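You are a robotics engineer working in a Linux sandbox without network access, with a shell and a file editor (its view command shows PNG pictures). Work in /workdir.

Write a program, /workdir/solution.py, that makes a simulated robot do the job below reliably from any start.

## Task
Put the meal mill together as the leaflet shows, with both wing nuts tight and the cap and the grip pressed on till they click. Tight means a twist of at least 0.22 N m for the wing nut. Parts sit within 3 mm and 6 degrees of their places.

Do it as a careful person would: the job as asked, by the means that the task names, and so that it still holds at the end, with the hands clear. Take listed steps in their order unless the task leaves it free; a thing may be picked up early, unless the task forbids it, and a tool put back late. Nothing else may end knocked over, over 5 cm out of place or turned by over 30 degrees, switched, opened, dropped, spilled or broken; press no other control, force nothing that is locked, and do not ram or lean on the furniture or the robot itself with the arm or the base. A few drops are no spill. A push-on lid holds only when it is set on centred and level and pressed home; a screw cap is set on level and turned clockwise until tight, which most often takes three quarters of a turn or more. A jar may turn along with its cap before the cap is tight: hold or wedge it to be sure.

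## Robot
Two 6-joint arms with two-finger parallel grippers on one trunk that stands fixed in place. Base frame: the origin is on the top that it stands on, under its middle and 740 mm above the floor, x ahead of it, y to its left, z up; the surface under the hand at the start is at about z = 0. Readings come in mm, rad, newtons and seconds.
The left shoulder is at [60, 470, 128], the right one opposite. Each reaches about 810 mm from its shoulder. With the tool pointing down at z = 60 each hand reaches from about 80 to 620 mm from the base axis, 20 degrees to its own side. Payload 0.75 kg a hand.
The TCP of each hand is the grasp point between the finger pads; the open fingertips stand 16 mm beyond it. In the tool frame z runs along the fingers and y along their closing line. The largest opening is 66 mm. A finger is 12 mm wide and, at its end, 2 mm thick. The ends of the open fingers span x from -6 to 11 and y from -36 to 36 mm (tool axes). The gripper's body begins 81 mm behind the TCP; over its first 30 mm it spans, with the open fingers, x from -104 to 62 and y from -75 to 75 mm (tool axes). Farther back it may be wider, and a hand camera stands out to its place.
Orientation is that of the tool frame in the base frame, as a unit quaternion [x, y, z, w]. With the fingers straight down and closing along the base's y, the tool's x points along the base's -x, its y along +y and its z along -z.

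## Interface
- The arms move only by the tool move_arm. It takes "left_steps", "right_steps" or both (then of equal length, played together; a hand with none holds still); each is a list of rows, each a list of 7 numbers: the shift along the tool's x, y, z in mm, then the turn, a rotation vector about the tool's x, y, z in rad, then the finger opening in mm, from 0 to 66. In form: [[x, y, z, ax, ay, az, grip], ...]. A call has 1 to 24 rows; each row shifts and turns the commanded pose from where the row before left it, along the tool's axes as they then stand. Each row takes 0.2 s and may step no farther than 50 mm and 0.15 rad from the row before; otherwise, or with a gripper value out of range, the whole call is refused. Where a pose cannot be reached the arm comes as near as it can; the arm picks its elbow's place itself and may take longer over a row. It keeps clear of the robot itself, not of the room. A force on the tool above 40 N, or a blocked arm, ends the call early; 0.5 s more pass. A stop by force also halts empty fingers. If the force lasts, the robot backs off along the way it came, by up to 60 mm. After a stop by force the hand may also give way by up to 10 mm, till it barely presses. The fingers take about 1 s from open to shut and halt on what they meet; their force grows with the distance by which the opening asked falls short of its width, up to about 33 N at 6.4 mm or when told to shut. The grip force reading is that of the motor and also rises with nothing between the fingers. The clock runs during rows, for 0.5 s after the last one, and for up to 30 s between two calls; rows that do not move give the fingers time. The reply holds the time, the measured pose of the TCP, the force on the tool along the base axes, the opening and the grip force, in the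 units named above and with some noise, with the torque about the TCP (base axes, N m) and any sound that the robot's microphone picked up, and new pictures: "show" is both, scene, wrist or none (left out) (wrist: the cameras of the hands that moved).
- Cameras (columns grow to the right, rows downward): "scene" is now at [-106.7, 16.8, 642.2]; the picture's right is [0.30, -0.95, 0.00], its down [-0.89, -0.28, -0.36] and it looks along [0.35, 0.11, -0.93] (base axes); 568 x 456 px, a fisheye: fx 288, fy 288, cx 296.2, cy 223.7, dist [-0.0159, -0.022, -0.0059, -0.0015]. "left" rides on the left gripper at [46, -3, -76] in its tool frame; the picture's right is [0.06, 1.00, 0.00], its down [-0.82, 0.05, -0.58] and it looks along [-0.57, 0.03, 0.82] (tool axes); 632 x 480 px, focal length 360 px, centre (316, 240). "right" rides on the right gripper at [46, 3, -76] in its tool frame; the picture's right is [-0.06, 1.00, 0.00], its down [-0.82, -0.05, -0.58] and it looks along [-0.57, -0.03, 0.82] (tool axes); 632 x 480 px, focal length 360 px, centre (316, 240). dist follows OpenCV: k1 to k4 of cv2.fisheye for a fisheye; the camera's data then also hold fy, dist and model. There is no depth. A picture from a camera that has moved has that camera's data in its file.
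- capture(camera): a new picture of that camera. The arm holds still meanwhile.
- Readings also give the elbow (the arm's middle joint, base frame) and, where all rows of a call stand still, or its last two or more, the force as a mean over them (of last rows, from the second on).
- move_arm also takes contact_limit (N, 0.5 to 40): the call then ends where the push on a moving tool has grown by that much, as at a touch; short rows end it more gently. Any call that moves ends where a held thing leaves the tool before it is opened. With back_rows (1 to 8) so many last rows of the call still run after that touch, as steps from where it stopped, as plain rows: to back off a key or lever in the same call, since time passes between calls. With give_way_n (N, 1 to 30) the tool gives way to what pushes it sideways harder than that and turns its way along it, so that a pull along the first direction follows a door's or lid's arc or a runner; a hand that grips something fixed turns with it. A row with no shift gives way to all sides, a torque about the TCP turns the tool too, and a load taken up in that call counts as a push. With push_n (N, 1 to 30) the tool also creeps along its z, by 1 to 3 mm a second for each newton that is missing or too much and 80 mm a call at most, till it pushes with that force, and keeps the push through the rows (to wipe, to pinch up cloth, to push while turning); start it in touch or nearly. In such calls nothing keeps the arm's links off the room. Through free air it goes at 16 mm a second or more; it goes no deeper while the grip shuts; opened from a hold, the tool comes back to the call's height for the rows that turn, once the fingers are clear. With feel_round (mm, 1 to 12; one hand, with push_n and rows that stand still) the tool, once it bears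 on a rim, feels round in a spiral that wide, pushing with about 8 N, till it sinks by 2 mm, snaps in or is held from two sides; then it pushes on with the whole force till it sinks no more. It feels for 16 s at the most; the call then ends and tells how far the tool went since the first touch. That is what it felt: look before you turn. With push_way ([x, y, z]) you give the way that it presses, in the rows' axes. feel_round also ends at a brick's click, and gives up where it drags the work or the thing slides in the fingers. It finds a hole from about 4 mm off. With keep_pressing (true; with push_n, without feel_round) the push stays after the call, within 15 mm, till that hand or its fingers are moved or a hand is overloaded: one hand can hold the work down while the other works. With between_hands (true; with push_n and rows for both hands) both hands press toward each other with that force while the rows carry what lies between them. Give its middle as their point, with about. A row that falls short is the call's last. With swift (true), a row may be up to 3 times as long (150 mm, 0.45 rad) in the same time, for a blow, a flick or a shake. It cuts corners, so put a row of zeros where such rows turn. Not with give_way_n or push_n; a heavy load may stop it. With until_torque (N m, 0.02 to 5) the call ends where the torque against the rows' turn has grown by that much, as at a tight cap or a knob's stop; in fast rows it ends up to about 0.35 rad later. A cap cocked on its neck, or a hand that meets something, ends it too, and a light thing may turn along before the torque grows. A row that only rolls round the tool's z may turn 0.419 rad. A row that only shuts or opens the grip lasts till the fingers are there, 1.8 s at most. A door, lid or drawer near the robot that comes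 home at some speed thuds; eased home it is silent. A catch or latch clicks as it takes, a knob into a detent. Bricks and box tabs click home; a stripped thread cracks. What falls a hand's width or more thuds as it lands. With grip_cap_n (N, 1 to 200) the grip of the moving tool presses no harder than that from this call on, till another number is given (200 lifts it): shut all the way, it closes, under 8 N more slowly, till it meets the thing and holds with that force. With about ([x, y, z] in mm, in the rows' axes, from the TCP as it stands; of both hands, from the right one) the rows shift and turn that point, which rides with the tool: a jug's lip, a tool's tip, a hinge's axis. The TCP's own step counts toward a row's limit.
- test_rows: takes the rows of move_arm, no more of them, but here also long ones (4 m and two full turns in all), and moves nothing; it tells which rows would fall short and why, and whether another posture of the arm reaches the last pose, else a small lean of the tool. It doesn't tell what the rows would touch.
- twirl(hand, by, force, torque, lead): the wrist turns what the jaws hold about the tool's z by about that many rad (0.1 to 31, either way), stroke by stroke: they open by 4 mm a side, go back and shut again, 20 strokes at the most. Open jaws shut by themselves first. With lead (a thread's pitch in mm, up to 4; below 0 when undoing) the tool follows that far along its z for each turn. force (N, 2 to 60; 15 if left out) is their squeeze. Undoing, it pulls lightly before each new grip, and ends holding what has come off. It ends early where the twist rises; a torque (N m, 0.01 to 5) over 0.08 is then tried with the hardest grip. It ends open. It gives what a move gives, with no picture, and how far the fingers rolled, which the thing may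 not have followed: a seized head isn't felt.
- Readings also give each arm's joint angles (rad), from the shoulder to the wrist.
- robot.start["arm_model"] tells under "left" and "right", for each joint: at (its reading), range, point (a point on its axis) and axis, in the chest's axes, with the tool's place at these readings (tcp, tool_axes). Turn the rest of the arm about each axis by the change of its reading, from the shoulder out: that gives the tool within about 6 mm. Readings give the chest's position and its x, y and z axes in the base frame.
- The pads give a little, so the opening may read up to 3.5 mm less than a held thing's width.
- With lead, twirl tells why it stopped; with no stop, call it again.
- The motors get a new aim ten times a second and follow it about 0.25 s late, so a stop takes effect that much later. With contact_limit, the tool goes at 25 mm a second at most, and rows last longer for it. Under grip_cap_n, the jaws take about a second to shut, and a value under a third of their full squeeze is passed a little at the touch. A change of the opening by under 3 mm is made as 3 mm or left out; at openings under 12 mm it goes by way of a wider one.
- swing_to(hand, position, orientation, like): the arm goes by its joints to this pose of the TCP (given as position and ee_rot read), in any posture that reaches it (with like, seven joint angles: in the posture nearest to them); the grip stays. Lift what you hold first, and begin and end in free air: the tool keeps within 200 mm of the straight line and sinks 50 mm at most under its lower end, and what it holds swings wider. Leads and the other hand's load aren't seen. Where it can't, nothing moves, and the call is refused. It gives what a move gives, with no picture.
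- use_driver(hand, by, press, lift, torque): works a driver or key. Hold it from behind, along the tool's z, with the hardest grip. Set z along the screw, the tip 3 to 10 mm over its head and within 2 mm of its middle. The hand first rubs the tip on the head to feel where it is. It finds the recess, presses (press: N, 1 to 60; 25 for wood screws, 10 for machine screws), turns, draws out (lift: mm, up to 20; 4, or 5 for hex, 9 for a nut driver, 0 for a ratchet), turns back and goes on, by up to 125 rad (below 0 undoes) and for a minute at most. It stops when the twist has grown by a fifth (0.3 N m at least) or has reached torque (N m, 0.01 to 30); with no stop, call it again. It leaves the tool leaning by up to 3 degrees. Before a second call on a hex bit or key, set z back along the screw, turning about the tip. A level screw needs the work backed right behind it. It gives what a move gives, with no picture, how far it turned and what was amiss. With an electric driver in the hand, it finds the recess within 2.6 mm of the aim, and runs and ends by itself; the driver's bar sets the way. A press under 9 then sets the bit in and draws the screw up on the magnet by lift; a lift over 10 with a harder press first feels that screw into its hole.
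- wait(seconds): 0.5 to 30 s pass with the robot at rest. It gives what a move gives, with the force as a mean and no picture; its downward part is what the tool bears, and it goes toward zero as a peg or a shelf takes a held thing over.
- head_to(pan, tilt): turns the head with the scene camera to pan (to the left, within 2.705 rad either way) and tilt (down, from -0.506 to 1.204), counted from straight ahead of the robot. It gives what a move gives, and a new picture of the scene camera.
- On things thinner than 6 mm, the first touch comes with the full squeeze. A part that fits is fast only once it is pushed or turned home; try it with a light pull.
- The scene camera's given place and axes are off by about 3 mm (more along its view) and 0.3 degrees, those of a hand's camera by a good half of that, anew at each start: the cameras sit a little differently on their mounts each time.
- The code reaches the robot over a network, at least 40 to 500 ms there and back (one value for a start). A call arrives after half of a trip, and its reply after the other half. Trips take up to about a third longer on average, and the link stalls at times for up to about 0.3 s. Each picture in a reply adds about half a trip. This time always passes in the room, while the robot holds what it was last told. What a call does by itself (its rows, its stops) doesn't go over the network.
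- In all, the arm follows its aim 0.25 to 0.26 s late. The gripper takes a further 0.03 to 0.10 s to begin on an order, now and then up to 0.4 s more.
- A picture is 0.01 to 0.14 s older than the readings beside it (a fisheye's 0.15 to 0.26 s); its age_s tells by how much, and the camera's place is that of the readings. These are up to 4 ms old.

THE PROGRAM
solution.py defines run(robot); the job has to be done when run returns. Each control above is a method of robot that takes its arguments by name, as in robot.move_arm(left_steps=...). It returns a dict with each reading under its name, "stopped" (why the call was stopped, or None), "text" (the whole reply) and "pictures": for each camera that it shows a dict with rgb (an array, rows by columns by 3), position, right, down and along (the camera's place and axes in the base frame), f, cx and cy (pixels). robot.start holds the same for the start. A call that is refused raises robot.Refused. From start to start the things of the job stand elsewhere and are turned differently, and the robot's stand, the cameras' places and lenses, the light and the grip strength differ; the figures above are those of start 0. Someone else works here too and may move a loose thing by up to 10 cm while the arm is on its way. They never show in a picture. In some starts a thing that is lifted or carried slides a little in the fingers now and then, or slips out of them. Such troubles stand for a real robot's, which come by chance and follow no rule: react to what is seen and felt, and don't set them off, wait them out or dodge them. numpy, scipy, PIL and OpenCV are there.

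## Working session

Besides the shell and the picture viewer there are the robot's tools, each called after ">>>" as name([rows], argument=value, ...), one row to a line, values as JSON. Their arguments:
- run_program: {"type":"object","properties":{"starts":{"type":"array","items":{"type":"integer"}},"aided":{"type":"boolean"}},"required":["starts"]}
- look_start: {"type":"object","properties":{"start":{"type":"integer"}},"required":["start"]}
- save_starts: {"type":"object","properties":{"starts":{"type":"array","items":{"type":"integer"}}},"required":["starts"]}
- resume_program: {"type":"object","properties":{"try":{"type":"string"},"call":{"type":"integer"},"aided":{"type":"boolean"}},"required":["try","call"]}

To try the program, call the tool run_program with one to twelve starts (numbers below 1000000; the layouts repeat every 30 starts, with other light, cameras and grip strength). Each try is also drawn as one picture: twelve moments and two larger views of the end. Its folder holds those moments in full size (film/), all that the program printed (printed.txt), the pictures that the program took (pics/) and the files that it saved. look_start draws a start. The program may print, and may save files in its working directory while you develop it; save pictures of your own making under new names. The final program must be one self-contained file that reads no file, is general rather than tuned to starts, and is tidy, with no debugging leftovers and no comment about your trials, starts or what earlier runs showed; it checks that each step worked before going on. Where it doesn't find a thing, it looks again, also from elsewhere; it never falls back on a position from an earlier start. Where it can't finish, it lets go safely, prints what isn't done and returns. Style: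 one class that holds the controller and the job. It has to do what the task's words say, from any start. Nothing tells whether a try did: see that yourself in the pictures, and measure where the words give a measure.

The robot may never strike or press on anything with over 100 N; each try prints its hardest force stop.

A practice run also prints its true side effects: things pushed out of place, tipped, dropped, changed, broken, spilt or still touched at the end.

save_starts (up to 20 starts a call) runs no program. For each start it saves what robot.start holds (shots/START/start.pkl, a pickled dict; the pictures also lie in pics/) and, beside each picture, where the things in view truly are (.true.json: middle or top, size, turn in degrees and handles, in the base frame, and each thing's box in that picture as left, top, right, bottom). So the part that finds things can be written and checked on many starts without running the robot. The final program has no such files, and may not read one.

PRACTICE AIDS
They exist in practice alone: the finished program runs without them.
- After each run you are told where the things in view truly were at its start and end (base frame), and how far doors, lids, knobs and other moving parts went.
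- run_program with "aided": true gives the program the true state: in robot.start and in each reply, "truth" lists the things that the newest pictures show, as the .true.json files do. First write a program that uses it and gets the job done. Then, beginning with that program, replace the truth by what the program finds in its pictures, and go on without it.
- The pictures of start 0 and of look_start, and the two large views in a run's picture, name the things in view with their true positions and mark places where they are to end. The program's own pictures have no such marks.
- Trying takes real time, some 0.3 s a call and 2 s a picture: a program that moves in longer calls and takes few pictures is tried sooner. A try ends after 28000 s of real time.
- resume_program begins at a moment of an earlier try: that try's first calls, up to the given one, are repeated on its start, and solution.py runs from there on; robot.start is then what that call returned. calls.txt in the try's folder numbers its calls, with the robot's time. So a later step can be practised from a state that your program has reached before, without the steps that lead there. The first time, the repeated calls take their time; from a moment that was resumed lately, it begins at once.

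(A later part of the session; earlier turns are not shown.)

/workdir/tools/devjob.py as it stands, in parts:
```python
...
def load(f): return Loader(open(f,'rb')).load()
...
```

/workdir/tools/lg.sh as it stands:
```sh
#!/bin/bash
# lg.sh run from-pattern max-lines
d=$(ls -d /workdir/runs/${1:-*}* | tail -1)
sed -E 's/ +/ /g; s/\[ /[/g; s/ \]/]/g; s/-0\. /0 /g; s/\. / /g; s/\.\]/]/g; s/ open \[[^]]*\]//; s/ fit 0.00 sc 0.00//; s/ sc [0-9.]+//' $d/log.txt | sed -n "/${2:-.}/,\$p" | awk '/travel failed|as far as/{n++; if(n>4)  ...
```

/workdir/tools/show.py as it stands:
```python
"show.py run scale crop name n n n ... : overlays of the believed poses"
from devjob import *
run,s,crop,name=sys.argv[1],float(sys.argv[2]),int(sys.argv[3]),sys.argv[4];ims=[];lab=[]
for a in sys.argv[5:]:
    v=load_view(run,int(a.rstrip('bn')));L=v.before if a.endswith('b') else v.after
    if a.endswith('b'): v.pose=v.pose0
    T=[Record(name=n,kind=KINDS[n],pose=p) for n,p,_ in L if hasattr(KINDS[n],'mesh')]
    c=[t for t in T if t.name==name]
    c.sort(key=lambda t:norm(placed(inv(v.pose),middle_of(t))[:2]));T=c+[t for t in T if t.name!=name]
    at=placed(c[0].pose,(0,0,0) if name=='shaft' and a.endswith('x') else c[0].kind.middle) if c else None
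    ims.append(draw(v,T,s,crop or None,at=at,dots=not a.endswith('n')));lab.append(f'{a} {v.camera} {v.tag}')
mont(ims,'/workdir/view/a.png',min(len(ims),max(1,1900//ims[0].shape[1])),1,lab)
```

View /workdir/view/a.png

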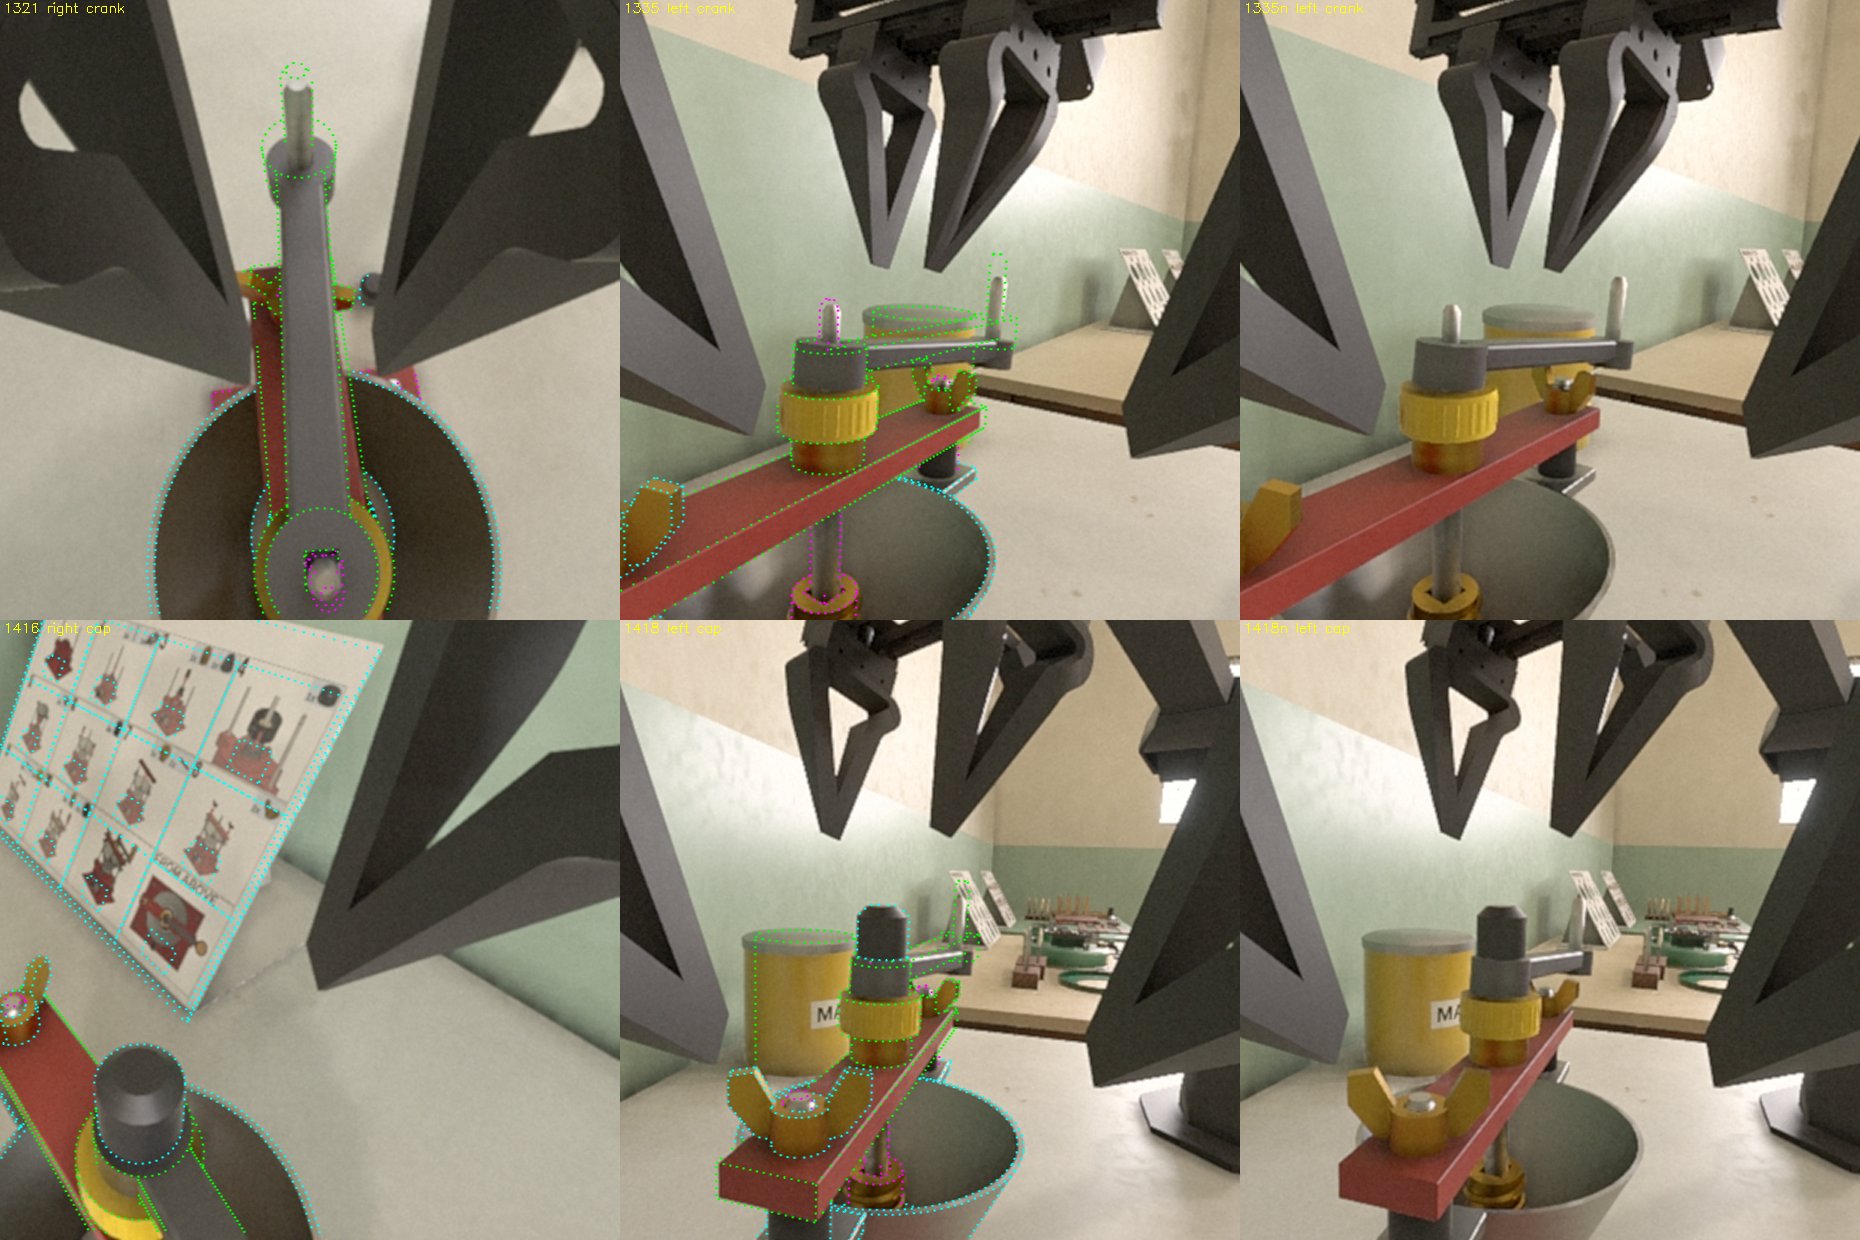

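View /workdir/runs/029_start7/film.png

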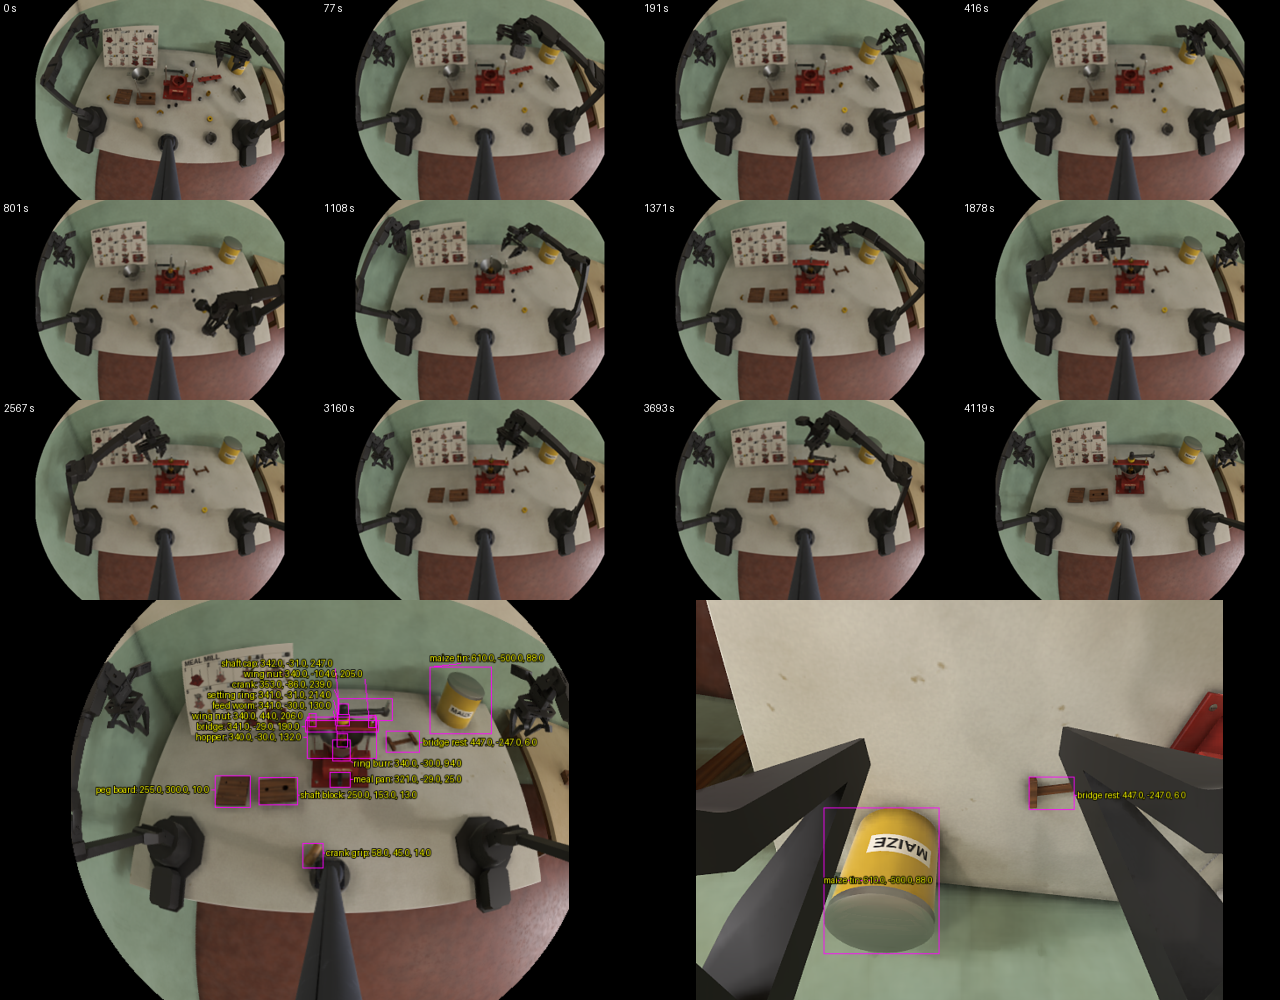

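```bash
cd /workdir && cat runs/029_start7/printed.txt | tail -20; python - <<'E'
import pickle,sys
sys.path[:0]=['/workdir/tools']
L=pickle.load(open('runs/029_start7/calls.pkl','rb'))
import re
for c in L:
    t=c['reply']['text']
    if 'heard' in t: print(c['n'],[l for l in t.split('\n') if 'heard' in l])
print([c for c in L if c['n']==1412][0]['reply']['text'])
E
cat shots/7/pics/000_scene.true.json | head -c 1500
```

```text
1412 ['heard: snap']
1543 ['heard: thud']
clock: 3595.5
left_position: [243.7, 450.7, 324.9]
left_ee_rot: [0.15, 0.989, -0.012, -0.001]
left_wrist_force: [1.5, -0.8, -0.5]
left_moment: [0.02, -0.02, 0.08]
left_opening: 66.1
left_finger_force: 0.0
left_joint angles: [0.08, -0.511, 0.0, 1.723, 0.024, 1.936, -0.213]
left_elbow: [-34.9, 477.9, 419.0]
right_position: [345.0, -34.6, 270.0]
right_ee_rot: [-0.49, 0.845, 0.095, 0.191]
right_wrist_force: [1.8, 2.5, 1.7]
right_moment: [-0.02, 0.05, 0.04]
right_opening: 0.3
right_finger_force: 0.8
right_joint angles: [0.993, 0.284, 0.0, 1.112, -0.003, 1.314, -0.059]
right_elbow: [137.0, -351.1, 399.0]
right joints allow a turn about the tool's z of: [2.967, -2.967]
chest position: [-0.1, 0.2, 128.0]
chest axes: [[1.0, 0.0, 0.0], [0.0, 1.0, 0.0], [0.0, 0.0, 1.0]]
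head pan, tilt: [0.0, 1.1]
heard: snap
stops so far: 1, the hardest at 40 N
stopped in row 1 (right hand): the force on the tool passed its limit at 40 N (the readings are from after the stop); the commanded pose is now the measured one
{"time_s": 0.0, "things": [{"name": "meal pan", "centre": [351.0, -448.0, 17.0], "size": [58.0, 120.0, 34.0], "yaw": 119.0, "tilt": 0, "foot_top_z": [0.0, 34.0], "box": [449, 194, 480, 235]}, {"name": "mill shaft", "centre": [247.0, 181.0, 104.0], "size": [16.0, 16.0, 196.0], "yaw": -85.0, "tilt": 0, "foot_top_z": [6.0, 202.0], "box": [224, 178, 244, 225]}, {"name": "cone burr", "centre": [572.0, -131.0, 17.0], "size": [41.0, 41.0, 34.0], "yaw": -121.0, "tilt": 0, "foot_top_z": [0.0, 34.0], "box": [351, 138, 364, 153]}, {"name": "ring burr", "centre": [44.0, -226.0, 14.0], "size": [58.0, 72.0, 28.0], "yaw": 92.0, "tilt": 0, "foot_top_z": [0.0, 28.0], "box": [386, 300, 415, 332]}, {"name": "feed worm", "centre": [322.0, -223.0, 16.0], "size": [23.0, 23.0, 32.0], "yaw": 33.0, "tilt": 0, "foot_top_z": [0.0, 32.0], "box": [388, 207, 400, 220]}, {"name": "hopper", "centre": [394.0, 208.0, 33.0], "size": [176.0, 116.0, 66.0], "yaw": -87.0, "tilt": 0, "foot_top_z": [0.0, 66.0], "box": [207, 152, 272, 192]}, {"name": "spacer", "centre": [215.0, 14.0, 10.0], "size": [18.0, 18.0, 20.0], "yaw": 123.0, "tilt": 0, "foot_top_z": [0.0, 20.0], "box": [300, 237, 308, 248]}, {"name": "spacer", "centre": [228.0, -26.0, 10.0], "size": [18.0, 18.0, 20.0], "yaw": -47.0, "tilt": 0, "foot_top_z": [0.0, 20.0], "box": [317, 235, 325, 244]}, {"name": "bridge", "centre": [448.0, -247.0, 17.0], "size": [180.0, 28.0, 10.0], "yaw": -72.0, "tilt": 0, "foot_top_z": [12.0, 22.0], "box": [369, 168, 425, 190]},
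```

```bash
cd /workdir && python tools/show.py 029_start7 5 620 'setting ring' 1245n 1247n 1247 1303n 1306n 1306; cp view/a.png view/b.png; python tools/show.py 029_start7 5 620 'cap' 1369n 1371n 1371 1418n 1418 1464n; grep -E "^ *(140[5-9]|141[0-2]) push" runs/029_start7/log.txt | cut -c1-100; ls view | head -80
```

```text
  1405 push [-3. -5. 24.]     d=[ 0.4 -2.5 -1.9] r=[ 6.1 -3.9 -0.3] fit 0.00 sc 0.00 open [66.1, 0.0
  1406 push [-2. -2. 27.]     d=[ 0.9 -2.1 -1.9] r=[ 6.3 -4.  -0.3] fit 0.00 sc 0.00 open [66.1, 0.0
  1407 push [-2. -2. 28.]     d=[ 0.9 -2.4 -2.1] r=[ 6.5 -4.1 -0.3] fit 0.00 sc 0.00 open [66.1, 0.0
  1408 push [-1. -2. 28.]     d=[ 0.9 -2.3 -2.2] r=[ 6.7 -4.1 -0.3] fit 0.00 sc 0.00 open [66.1, 0.0
  1409 push [-2. -4. 30.]     d=[ 1.  -2.1 -2.2] r=[ 6.7 -4.2 -0.3] fit 0.00 sc 0.00 open [66.1, 0.0
  1410 push [-2. -2. 30.]     d=[ 1.2 -1.9 -2.2] r=[ 6.9 -4.3 -0.4] fit 0.00 sc 0.00 open [66.1, 0.0
  1411 push [-2. -1. 32.]     d=[ 1.2 -1.6 -1.9] r=[ 7.3 -4.5 -0.3] fit 0.00 sc 0.00 open [66.1, 0.0
  1412 push [-4. -8. -6.]     d=[ 1.7 -0.8 -1. ] r=[ 7.7 -4.7 -0.3] fit 0.00 sc 0.00 open [66.1, 0.3
a.png
b.png
c.png
```

View /workdir/view/b.png

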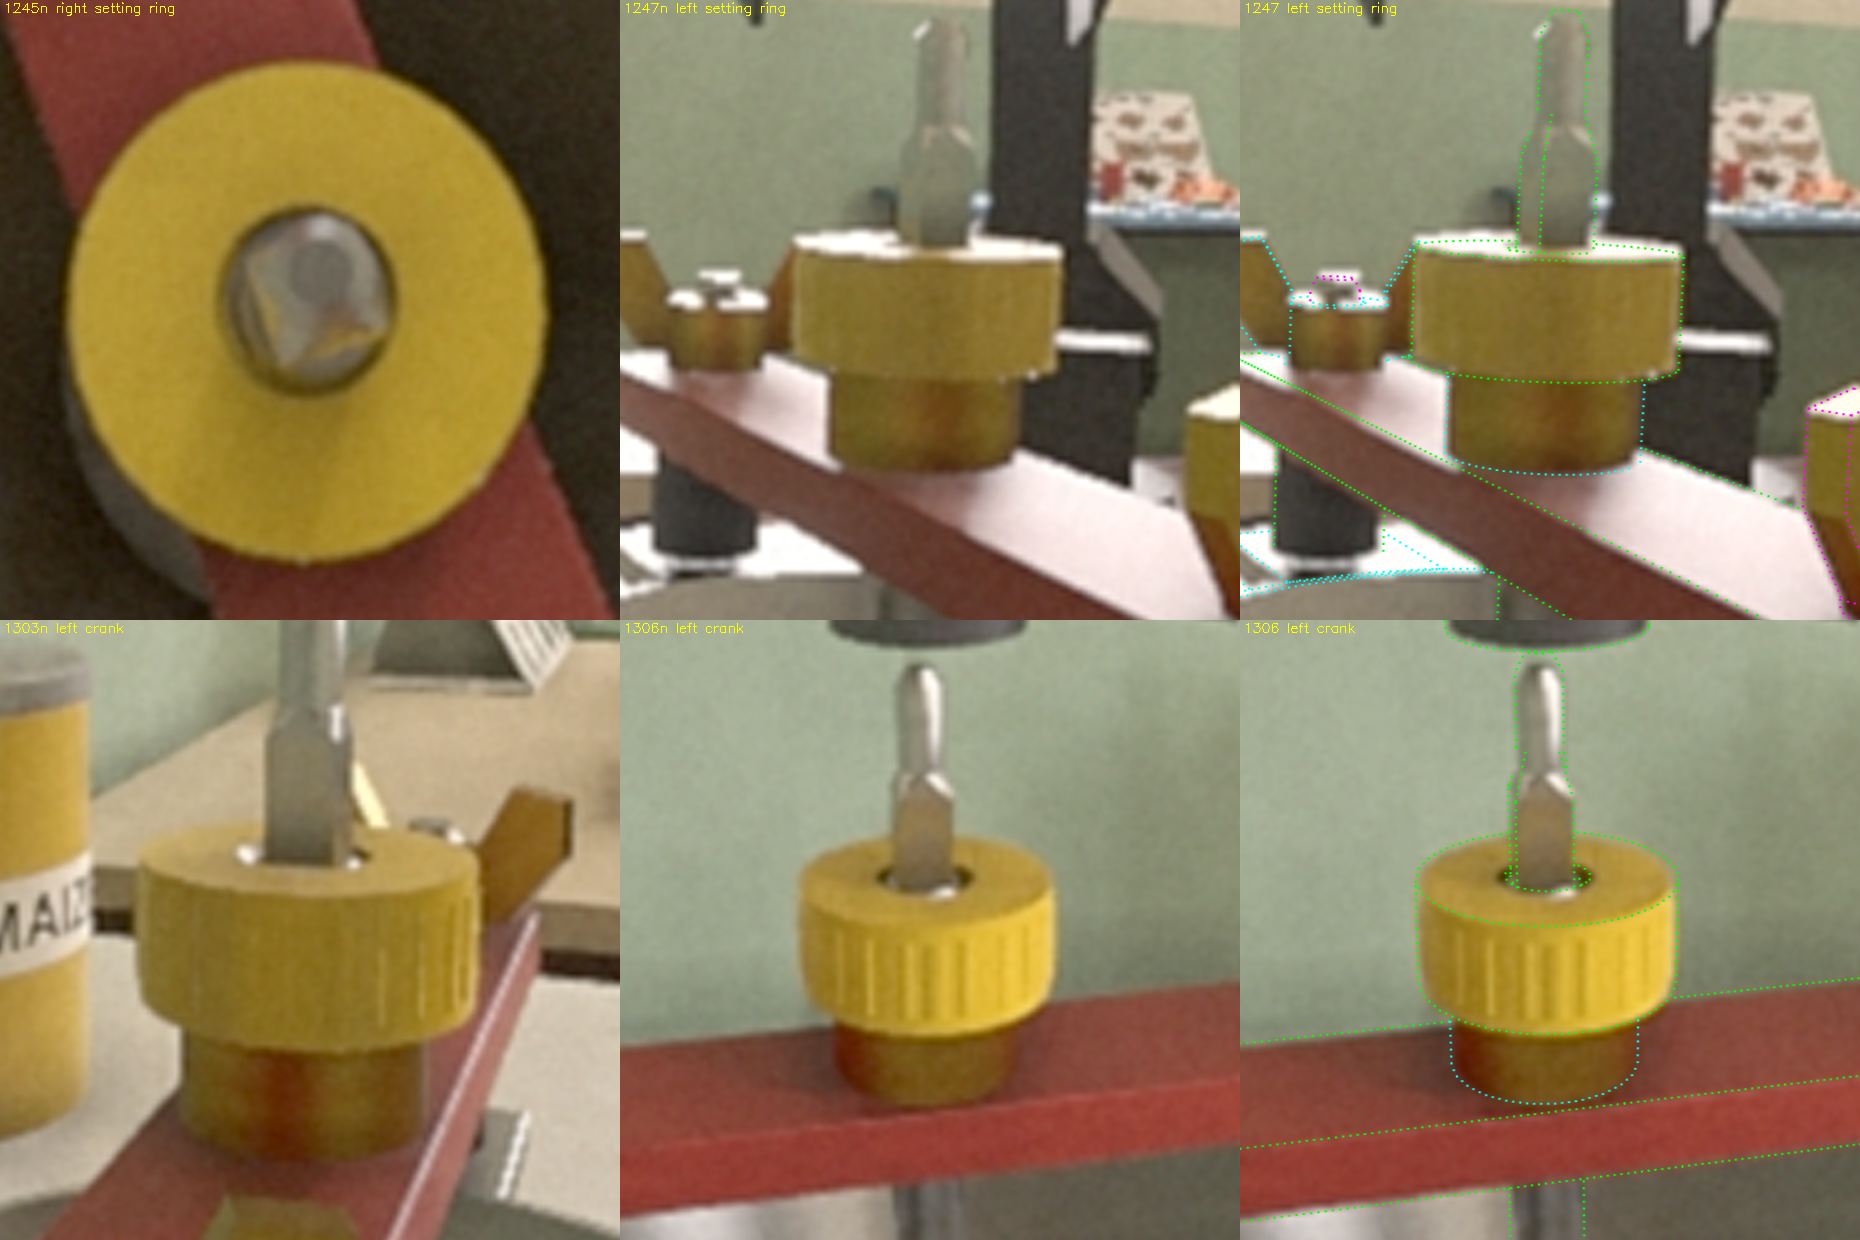

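View /workdir/view/a.png

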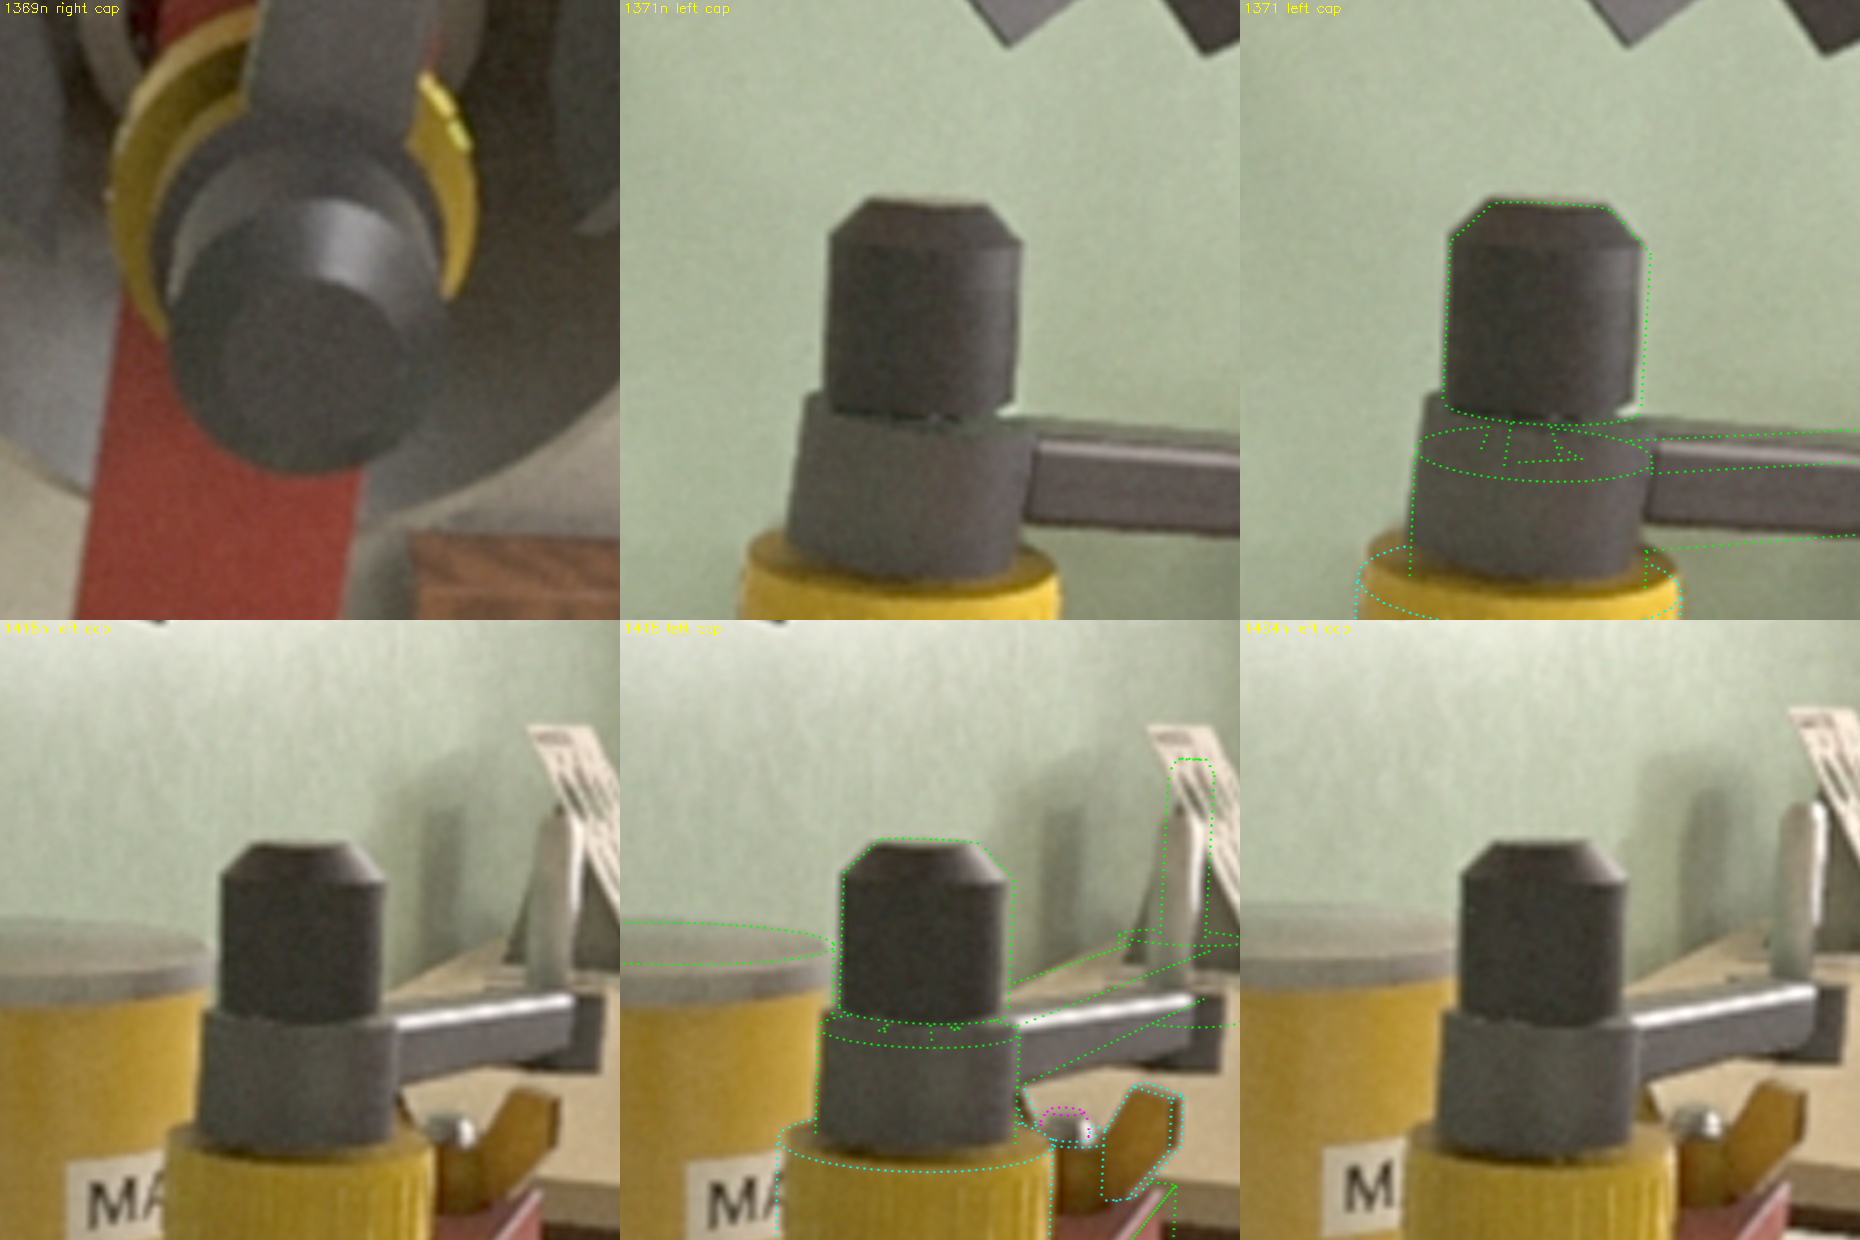

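```bash
cd /workdir; python - <<'E'
import pickle,sys,numpy as np
L=pickle.load(open('runs/029_start7/calls.pkl','rb'))
for c in L:
    r=c['reply']
    if 1183<=c['n']<=1199: print(c['n'],len(c['args'].get('right_steps',[])),r['right_opening'],r['right_finger_force'],r['right_wrist_force'],r['right_moment'],r['right_joint angles'][-1],r['right_position'])
E
tools/lg.sh 029_start7 "STAGE 10" 400 | sed '/STAGE 11/,$d' | grep -E "TRUE|stroke|over|stop|left the" | sed -E 's/d=\[0 0 0\].*//; s/TRUE wing nut//' | cut -c1-110 | paste - - | head -40
```

```text
1183 24 49.8 0.1 [0.6, 2.3, 1.1] [-0.02, 0.09, -0.09] -1.014 [343.0, -110.2, 221.8]
1184 3 49.8 0.1 [1.9, 2.0, 1.7] [-0.05, 0.08, -0.09] -1.433 [342.9, -109.9, 221.8]
1185 2 21.8 0.1 [3.1, 5.0, 1.7] [-0.06, 0.01, -0.02] -1.438 [343.6, -109.1, 221.6]
1186 24 21.8 0.4 [-0.2, -1.6, -2.9] [0.08, -0.07, 0.14] 0.22 [345.2, -110.9, 222.4]
1187 24 22.4 1.8 [-0.2, 0.3, 0.4] [0.06, -0.01, -0.01] 1.859 [340.8, -110.1, 221.5]
1188 1 22.4 1.3 [-2.2, -1.6, 1.4] [-0.14, 0.14, -0.02] 1.848 [341.3, -110.1, 221.6]
1189 1 22.4 2.2 [-4.3, -5.1, -1.9] [-0.05, -0.03, 0.32] 1.857 [341.8, -110.0, 221.7]
1190 1 22.4 2.0 [-6.0, -5.9, -3.2] [-0.02, -0.14, 0.44] 1.878 [341.8, -109.9, 221.7]
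1191 1 22.4 2.0 [0.0, 0.2, 2.8] [-0.09, -0.07, 0.39] 1.901 [341.7, -110.0, 221.7]
1192 1 22.4 2.0 [-1.6, -1.3, 1.2] [-0.1, -0.09, 0.42] 1.925 [341.7, -109.9, 221.7]
1193 1 22.4 2.1 [-0.6, -0.9, 0.8] [-0.13, -0.03, 0.42] 1.951 [341.6, -109.9, 221.7]
1194 1 22.7 2.8 [-6.1, -7.8, -5.1] [0.01, -0.13, 0.43] 1.977 [341.6, -109.9, 221.7]
1195 1 22.7 2.3 [-4.9, -5.2, -2.0] [-0.06, -0.06, 0.42] 2.004 [341.5, -109.9, 221.7]
1196 1 22.7 2.2 [-1.4, -2.6, -0.3] [-0.12, -0.03, 0.45] 2.023 [341.5, -109.9, 221.7]
1197 1 22.7 2.7 [-1.5, -2.8, 0.2] [-0.07, 0.03, 0.48] 2.051 [341.4, -109.9, 221.7]
1198 3 21.8 0.2 [-3.9, -5.2, -3.4] [0.05, -0.06, -0.11] 1.738 [343.1, -108.8, 222.3]
1199 2 49.8 0.1 [-2.5, -3.0, -2.4] [0.01, -0.08, -0.07] 1.737 [343.2, -108.6, 222.8]
 TRUE mill shaft [340 -30 150] y177 t0 ; wing nut [340 44 213] y-17 t0	 716 over lean 4 miss 0.6 d=[-0.1 -0.6 0.2] r=[0 0.1 0.2] [713]
 721 stroke twist 0.16 d=[0 0 -0] r=[0 0 -0] fit 0.83 	  [340 44 212] y-162 t0
 730 stroke twist 0.14 d=[0 0 -0] r=[0 0 -0] fit 0.83 [724]	  [340 44 212] y22 t0
 739 stroke twist 0.07 d=[0 0 -0] r=[0 0 -0] fit 0.83 [733]	  [340 44 212] y-29 t0
 748 stroke twist 0.11 d=[0 0 -0] r=[0 0 -0] fit 0.83 [742]	  [340 44 212] y-35 t0
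 757 stroke twist 0.13 d=[0 0 -0] r=[0 0 -0] fit 0.83 [751]	  [340 44 211] y-157 t0
 766 stroke twist 0.11 d=[0 0 -0] r=[0 0 -0] fit 0.83 [760]	  [340 44 211] y22 t0
 775 stroke twist 0.13 d=[0 0 -0] r=[0 0 -0] fit 0.83 [769]	  [340 44 210] y-156 t0
 784 stroke twist 0.10 d=[0 0 -0] r=[0 0 -0] fit 0.83 [778]	  [340 44 209] y38 t0
 793 stroke twist 0.11 d=[0 0 -0] r=[0 0 -0] fit 0.83 [787]	  [340 44 209] y-20 t0
 802 stroke twist 0.10 d=[0 0 -0] r=[0 0 -0] fit 0.83 [796]	  [340 44 209] y-23 t0
 811 stroke twist 0.09 d=[0 0 -0] r=[0 0 -0] fit 0.83 [805]	  [340 44 209] y-14 t0
 820 stroke twist 0.11 d=[0 0 -0] r=[0 0 -0] fit 0.83 [814]	  [340 44 209] y-22 t0
 829 stroke twist 0.10 d=[0 0 -0] r=[0 0 -0] fit 0.83 [823]	  [340 44 209] y-18 t0
 838 stroke twist 0.08 d=[0 0 -0] r=[0 0 -0] fit 0.83 [832]	  [340 44 209] y-21 t0
 847 stroke twist 0.06 d=[0 0 -0] r=[0 0 -0] fit 0.83 [841]	  [340 44 209] y-19 t0
 [856 move_arm] stopped in row 8 (left hand): the held thing left the tool; the commanded pose is now the meas	 856 stop twist -0.03 at 2.37 d=[0 0 -0] r=[0 0 -0] fit 0.83 [850]
 874 stroke twist 0.08 d=[0 0 -0] r=[0 0 -0] fit 0.83 	  [340 44 209] y-137 t0
  [340 44 209] y-137 t0	 885 over lean 4 miss 0.7 d=[0.3 -0.6 0.2] r=[0.4 -0.2 0.3] [882]
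 890 stroke twist 0.12 	  [340 44 208] y30 t0
 899 stroke twist 0.15 	  [340 44 208] y-133 t0
 908 stroke twist 0.09 	  [340 44 207] y155 t0
 917 stroke twist 0.11 	  [340 44 207] y159 t0
 926 stroke twist 0.14 	  [340 44 207] y45 t0
 935 stroke twist 0.17 	  [340 44 207] y26 t0
 944 stroke twist 0.10 	  [340 44 207] y-18 t0
 953 stroke twist 0.11 	  [340 44 207] y-24 t0
 962 stroke twist 0.09 	  [340 44 207] y-18 t0
 971 stroke twist 0.06 	  [340 44 207] y-24 t0
 980 stroke twist 0.05 	  [340 44 207] y-23 t0
 989 stroke twist 0.07 	  [340 44 207] y-20 t0
 998 stroke twist 0.11 	  [340 44 207] y-18 t0
 1007 stroke twist 0.06 	  [340 44 207] y-21 t0
 1016 stroke twist 0.13 	  [340 44 206] y-130 t0
 1025 stroke twist 0.10 	  [340 44 206] y-158 t0
  [340 44 206] y-158 t0	
```

```bash
cd /workdir && tools/lg.sh 029_start1 "STAGE 2" 400 | grep -v -E "settled|pre-grasp| grasp" | cut -c1-135 | head -90
```

```text
STAGE 2 cone burr
 198 inspect cone burr d=[0.9 -0.1 0] r=[0 0 89.6] fit 0.81 [198]
 plan cone burr left pitch 50 final True moves 1 drop 3 to [0 0 -0] 1.4s
 207 in hand d=[-0.1 -0.6 0.4] r=[-1.7 0.6 0.1] fit 0.64 [207]
 views [(-27, 7)] shaft lean [0 -0.1] yaw 0 trim [0.3 0.2 0]
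 212 sighted d=[-2.2 0.4 3.9] r=[1.1 1.4 0.9] fit 0.67 [212]
 220 hold moved 0.2 d=[0.3 -0.1 -0.1] r=[0 -0.2 -0.2] fit 0.71 [220]
 220 gate 168/0 short -0.6 d=[0.6 0 -9.6] r=[0.2 0.2 0.1] fit 0.71 
 226 hold moved 0.2 d=[0.2 -0.1 -0.1] r=[-0.1 -0.2 0.1] fit 0.68 [226]
 226 gate 138/0 short 0.5 d=[0.4 0.5 -8.5] r=[0.3 0.3 0.2] fit 0.68 
 235 hold moved 0.2 d=[0 -0.1 -0.1] r=[-0.2 -0.2 -0.2] fit 0.60 [235]
 235 gate 68/0 short 1.9 d=[1 -0.4 -7.1] r=[0.1 0.3 0.1] fit 0.60 
 241 seat d=[1 -0.9 5] r=[-0.1 0.3 0.2] fit 0.60 
 views [(-27, 5), (103, 18)] shaft lean [-0.1 -0] yaw 3 trim [-0.6 -0.1 -0.1]
 246 let go d=[0.2 -0.8 -0.8] r=[-0.7 0.2 -2.8] fit 0.91 [244, 246]
 TRUE mill shaft [340 70 150] y3 t0 ; cone burr [340 70 97] y-177 t0
CHECKPOINT 3 call 246 real 540 (robot 406) clock 583
STAGE 3 worm
 251 inspect worm d=[0.5 -0.2 0.2] r=[0 0 88.6] fit 0.79 [251]
 plan worm right pitch 0 final False moves 2 drop 0 to [143 10 0] 5.1s
 271 in hand d=[-0.3 -0.7 -0.5] r=[-0.5 -0.1 0.1] fit 0.81 [271]
 276 set down d=[0.8 -0.1 -0.1] r=[0.3 -0.2 0.1] fit 0.78 [274]
 283 inspect worm d=[-1.5 -2.3 0.3] r=[0 0 -179.2] fit 0.82 [283]
 plan worm left pitch 40 final True moves 1 drop 0 to [0 0 0] 0.7s
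 291 in hand d=[0 -0.5 0.3] r=[-0.9 0.3 0.1] fit 0.70 [291]
 views [(-10, 16), (102, 9), (118, 8)] shaft lean [-0.1 -0] yaw 3 trim [-0.3 -0.6 -0.2]
 300 sighted d=[0.2 0.2 3.2] r=[-0.1 0.8 0.5] fit 0.72 [296, 298, 300]
 305 hold moved 0.1 d=[0.1 0 -0] r=[0 0 -0] fit 0.83 [305]
 305 gate 134/0 short 0.6 d=[0.6 0.3 -8.4] r=[-0.1 0 -0.1] fit 0.83 
 311 hold moved 0.1 d=[-0.1 0.1 0] r=[0 0 -0] fit 0.76 [311]
 311 gate 104/0 short 2.9 d=[0.3 0.7 -6.1] r=[-0.4 0 0.1] fit 0.76 
 320 hold moved 0.2 d=[-0.2 0 0.1] r=[-0.1 0 -0.2] fit 0.69 [320]
 320 gate 34/0 short 1.4 d=[1.1 -0.2 -7.6] r=[-0.8 0.1 -0] fit 0.69 
 323 seat d=[1.4 -0.9 -0.9] r=[-0.7 0.2 -0] fit 0.69 
 views [(-10, 14), (118, 8)] shaft lean [0.1 0] yaw 2 trim [0.7 0.1 -0.8]
 328 let go d=[-0.2 0.2 -1.2] r=[0.2 -0.7 1.3] fit 0.81 [326, 328]
 TRUE mill shaft [340 70 150] y3 t0 ; feed worm [340 70 130] y92 t0
CHECKPOINT 4 call 328 real 665 (robot 521) clock 721
STAGE 4 ring burr
 333 inspect ring burr d=[-0.4 0.2 -0.8] r=[0 0.1 -1.2] fit 0.74 [333]
 plan ring burr left pitch 54 final True moves 1 drop 6 to [0 0 0] 0.7s
 343 in hand d=[-0.2 -1.3 -0.1] r=[0.5 -0.1 -0.1] fit 0.74 [343]
 views [(-17, 0)] shaft lean [0 0] yaw 2 trim [0 0 0]
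 347 entry d=[-1.1 1.3 3.4] r=[-0.4 -0.4 -0.2] fit 0.80 [347]
 views [(-17, 1)] shaft lean [0 0] yaw 4 trim [0.1 -0.3 -1]
 350 sighted d=[-1.5 -1.5 3.5] r=[-0.4 0.2 -0.5] fit 0.76 [350]
 357 hold moved 0.7 d=[-0.2 0 0.1] r=[-0.1 0 1.4] fit 0.67 [357]
 357 gate 15/0 short 8.1 d=[0.7 -0.3 -0.9] r=[-0.7 -0.7 0.1] fit 0.67 
 360 hold moved 0.3 d=[0 0 0] r=[-0.2 -0.6 -0] fit 0.53 [360]
 360 gate 15/1 short -0.1 d=[-0.7 0.1 -9.1] r=[0 0 0] fit 0.53 
 361 seat d=[-0.7 0.1 5.4] r=[0.2 0 -0] fit 0.53 
 views [(-16, 0)] shaft lean [0 0] yaw 1 trim [0.1 0 -1.1]
 364 let go d=[-0.5 0.6 -0.7] r=[0 -0.3 -0] fit 0.92 [364]
 TRUE mill shaft [340 70 150] y3 t0 ; ring burr [340 71 94] y-89 t0
CHECKPOINT 5 call 364 real 737 (robot 584) clock 806
STAGE 5 hopper
 367 inspect hopper d=[0.4 1.3 -0.8] r=[0 -0.1 0.3] fit 0.78 [367]
 plan hopper left pitch 0 final True moves 1 drop 0 to [0 0 0] 0.1s
 378 in hand d=[1.4 -3.4 -2.1] r=[-0.8 -1.9 3.3] fit 0.65 [378]
 views [(26, 48)] shaft lean [-0.1 0.1] yaw 1 trim [0.6 0.4 -0]
 383 entry d=[0.1 2.5 4.8] r=[-0.5 -0.2 4] fit 0.70 [383]
 views [(23, 48), (103, 31), (43, 30)] shaft lean [-0.2 0.2] yaw 3 trim [-1.7 -1.5 -0.8]
 390 sighted d=[0 1.2 4] r=[-0.1 0.2 -2.9] fit 0.73 [386, 388, 390]
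 views [(27, 48), (88, 18), (43, 18)] shaft lean [-0.1 0.1] yaw 1 trim [-2.1 -1.1 -0.9]
 398 sighted d=[-0.3 1.2 -2.3] r=[0.3 0.2 0.4] fit 0.69 [394, 396, 398]
 403 hold moved 4.5 d=[0.8 1.3 0.3] r=[1.2 -0.9 5.5] fit 0.71 [403]
 403 gate 50/0 short 1.2 d=[0.9 0.8 -7.8] r=[1 -1 5.5] fit 0.71 
 407 hold moved 8.8 d=[8.4 3.4 2.5] r=[6.8 -6.8 5] fit 0.37 [407]
 407 gate 10/0 short 36.0 d=[7.9 0 27] r=[5.6 -7.1 5.2] fit 0.37 
 411 hold moved 7.5 d=[1.9 8.3 -1.2] r=[1.8 -1.6 -1.2] fit 0.61 [411]
 411 gate 10/1 short 36.7 d=[1.2 0.3 27.7] r=[0.2 -1.7 -0.4] fit 0.61 
 views [(8, 58), (87, 42), (42, 42)] shaft lean [0 0.2] yaw 3 trim [1 1.1 0.1]
 417 sighted d=[-2 4.9 26.1] r=[2.8 1 0.1] fit 0.49 [413, 415, 417]
 views [(3, 57), (73, 18), (28, 18)] shaft lean [0 0] yaw 1 trim [1 -1 -0.2]
 427 sighted d=[5.9 1.3 3.2] r=[0.7 -6.2 0.1] fit 0.74 [423, 425, 427]
 views [(3, 63), (73, 18), (118, 18)] shaft lean [0 0.1] yaw 1 trim [1.2 -1.6 -0.5]
 437 sighted d=[-0.8 0 -1.9] r=[0 -0.1 -0] fit 0.67 [433, 435, 437]
 442 hold moved 0.3 d=[0.1 -0.3 0] r=[-0.2 -0.2 -0.2] fit 0.60 [442]
 442 gate 10/0 short 0.7 d=[0 0.2 -8.3] r=[0 0 -0.1] fit 0.60 
 443 seat d=[0.8 -1 0.6] r=[-0.4 0 -0] fit 0.60 
 views [(3, 64), (102, 42)] shaft lean [0 -0] yaw 1 trim [0.4 0.5 1.1]
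 448 let go d=[0.8 -0.2 -1.5] r=[0 -0.1 0.1] fit 0.86 [446, 448]
 TRUE mill shaft [340 70 150] y3 t0 ; hopper [341 70 132] y90 t0
CHECKPOINT 6 call 448 real 958 (robot 764) clock 1002
STAGE 6 spacer
 453 inspect spacer d=[2.1 2 -0] r=[0 0 0] fit 0.69 [453]
 plan spacer NONE 29.3s
 685 inspect spacer d=[-0.1 0.4 0] r=[0 0 3] fit 0.72 [685]
 plan spacer NONE 30.0s
 903 inspect spacer d=[0.2 0.1 -0] r=[0 0 2.2] fit 0.76 [903]
```

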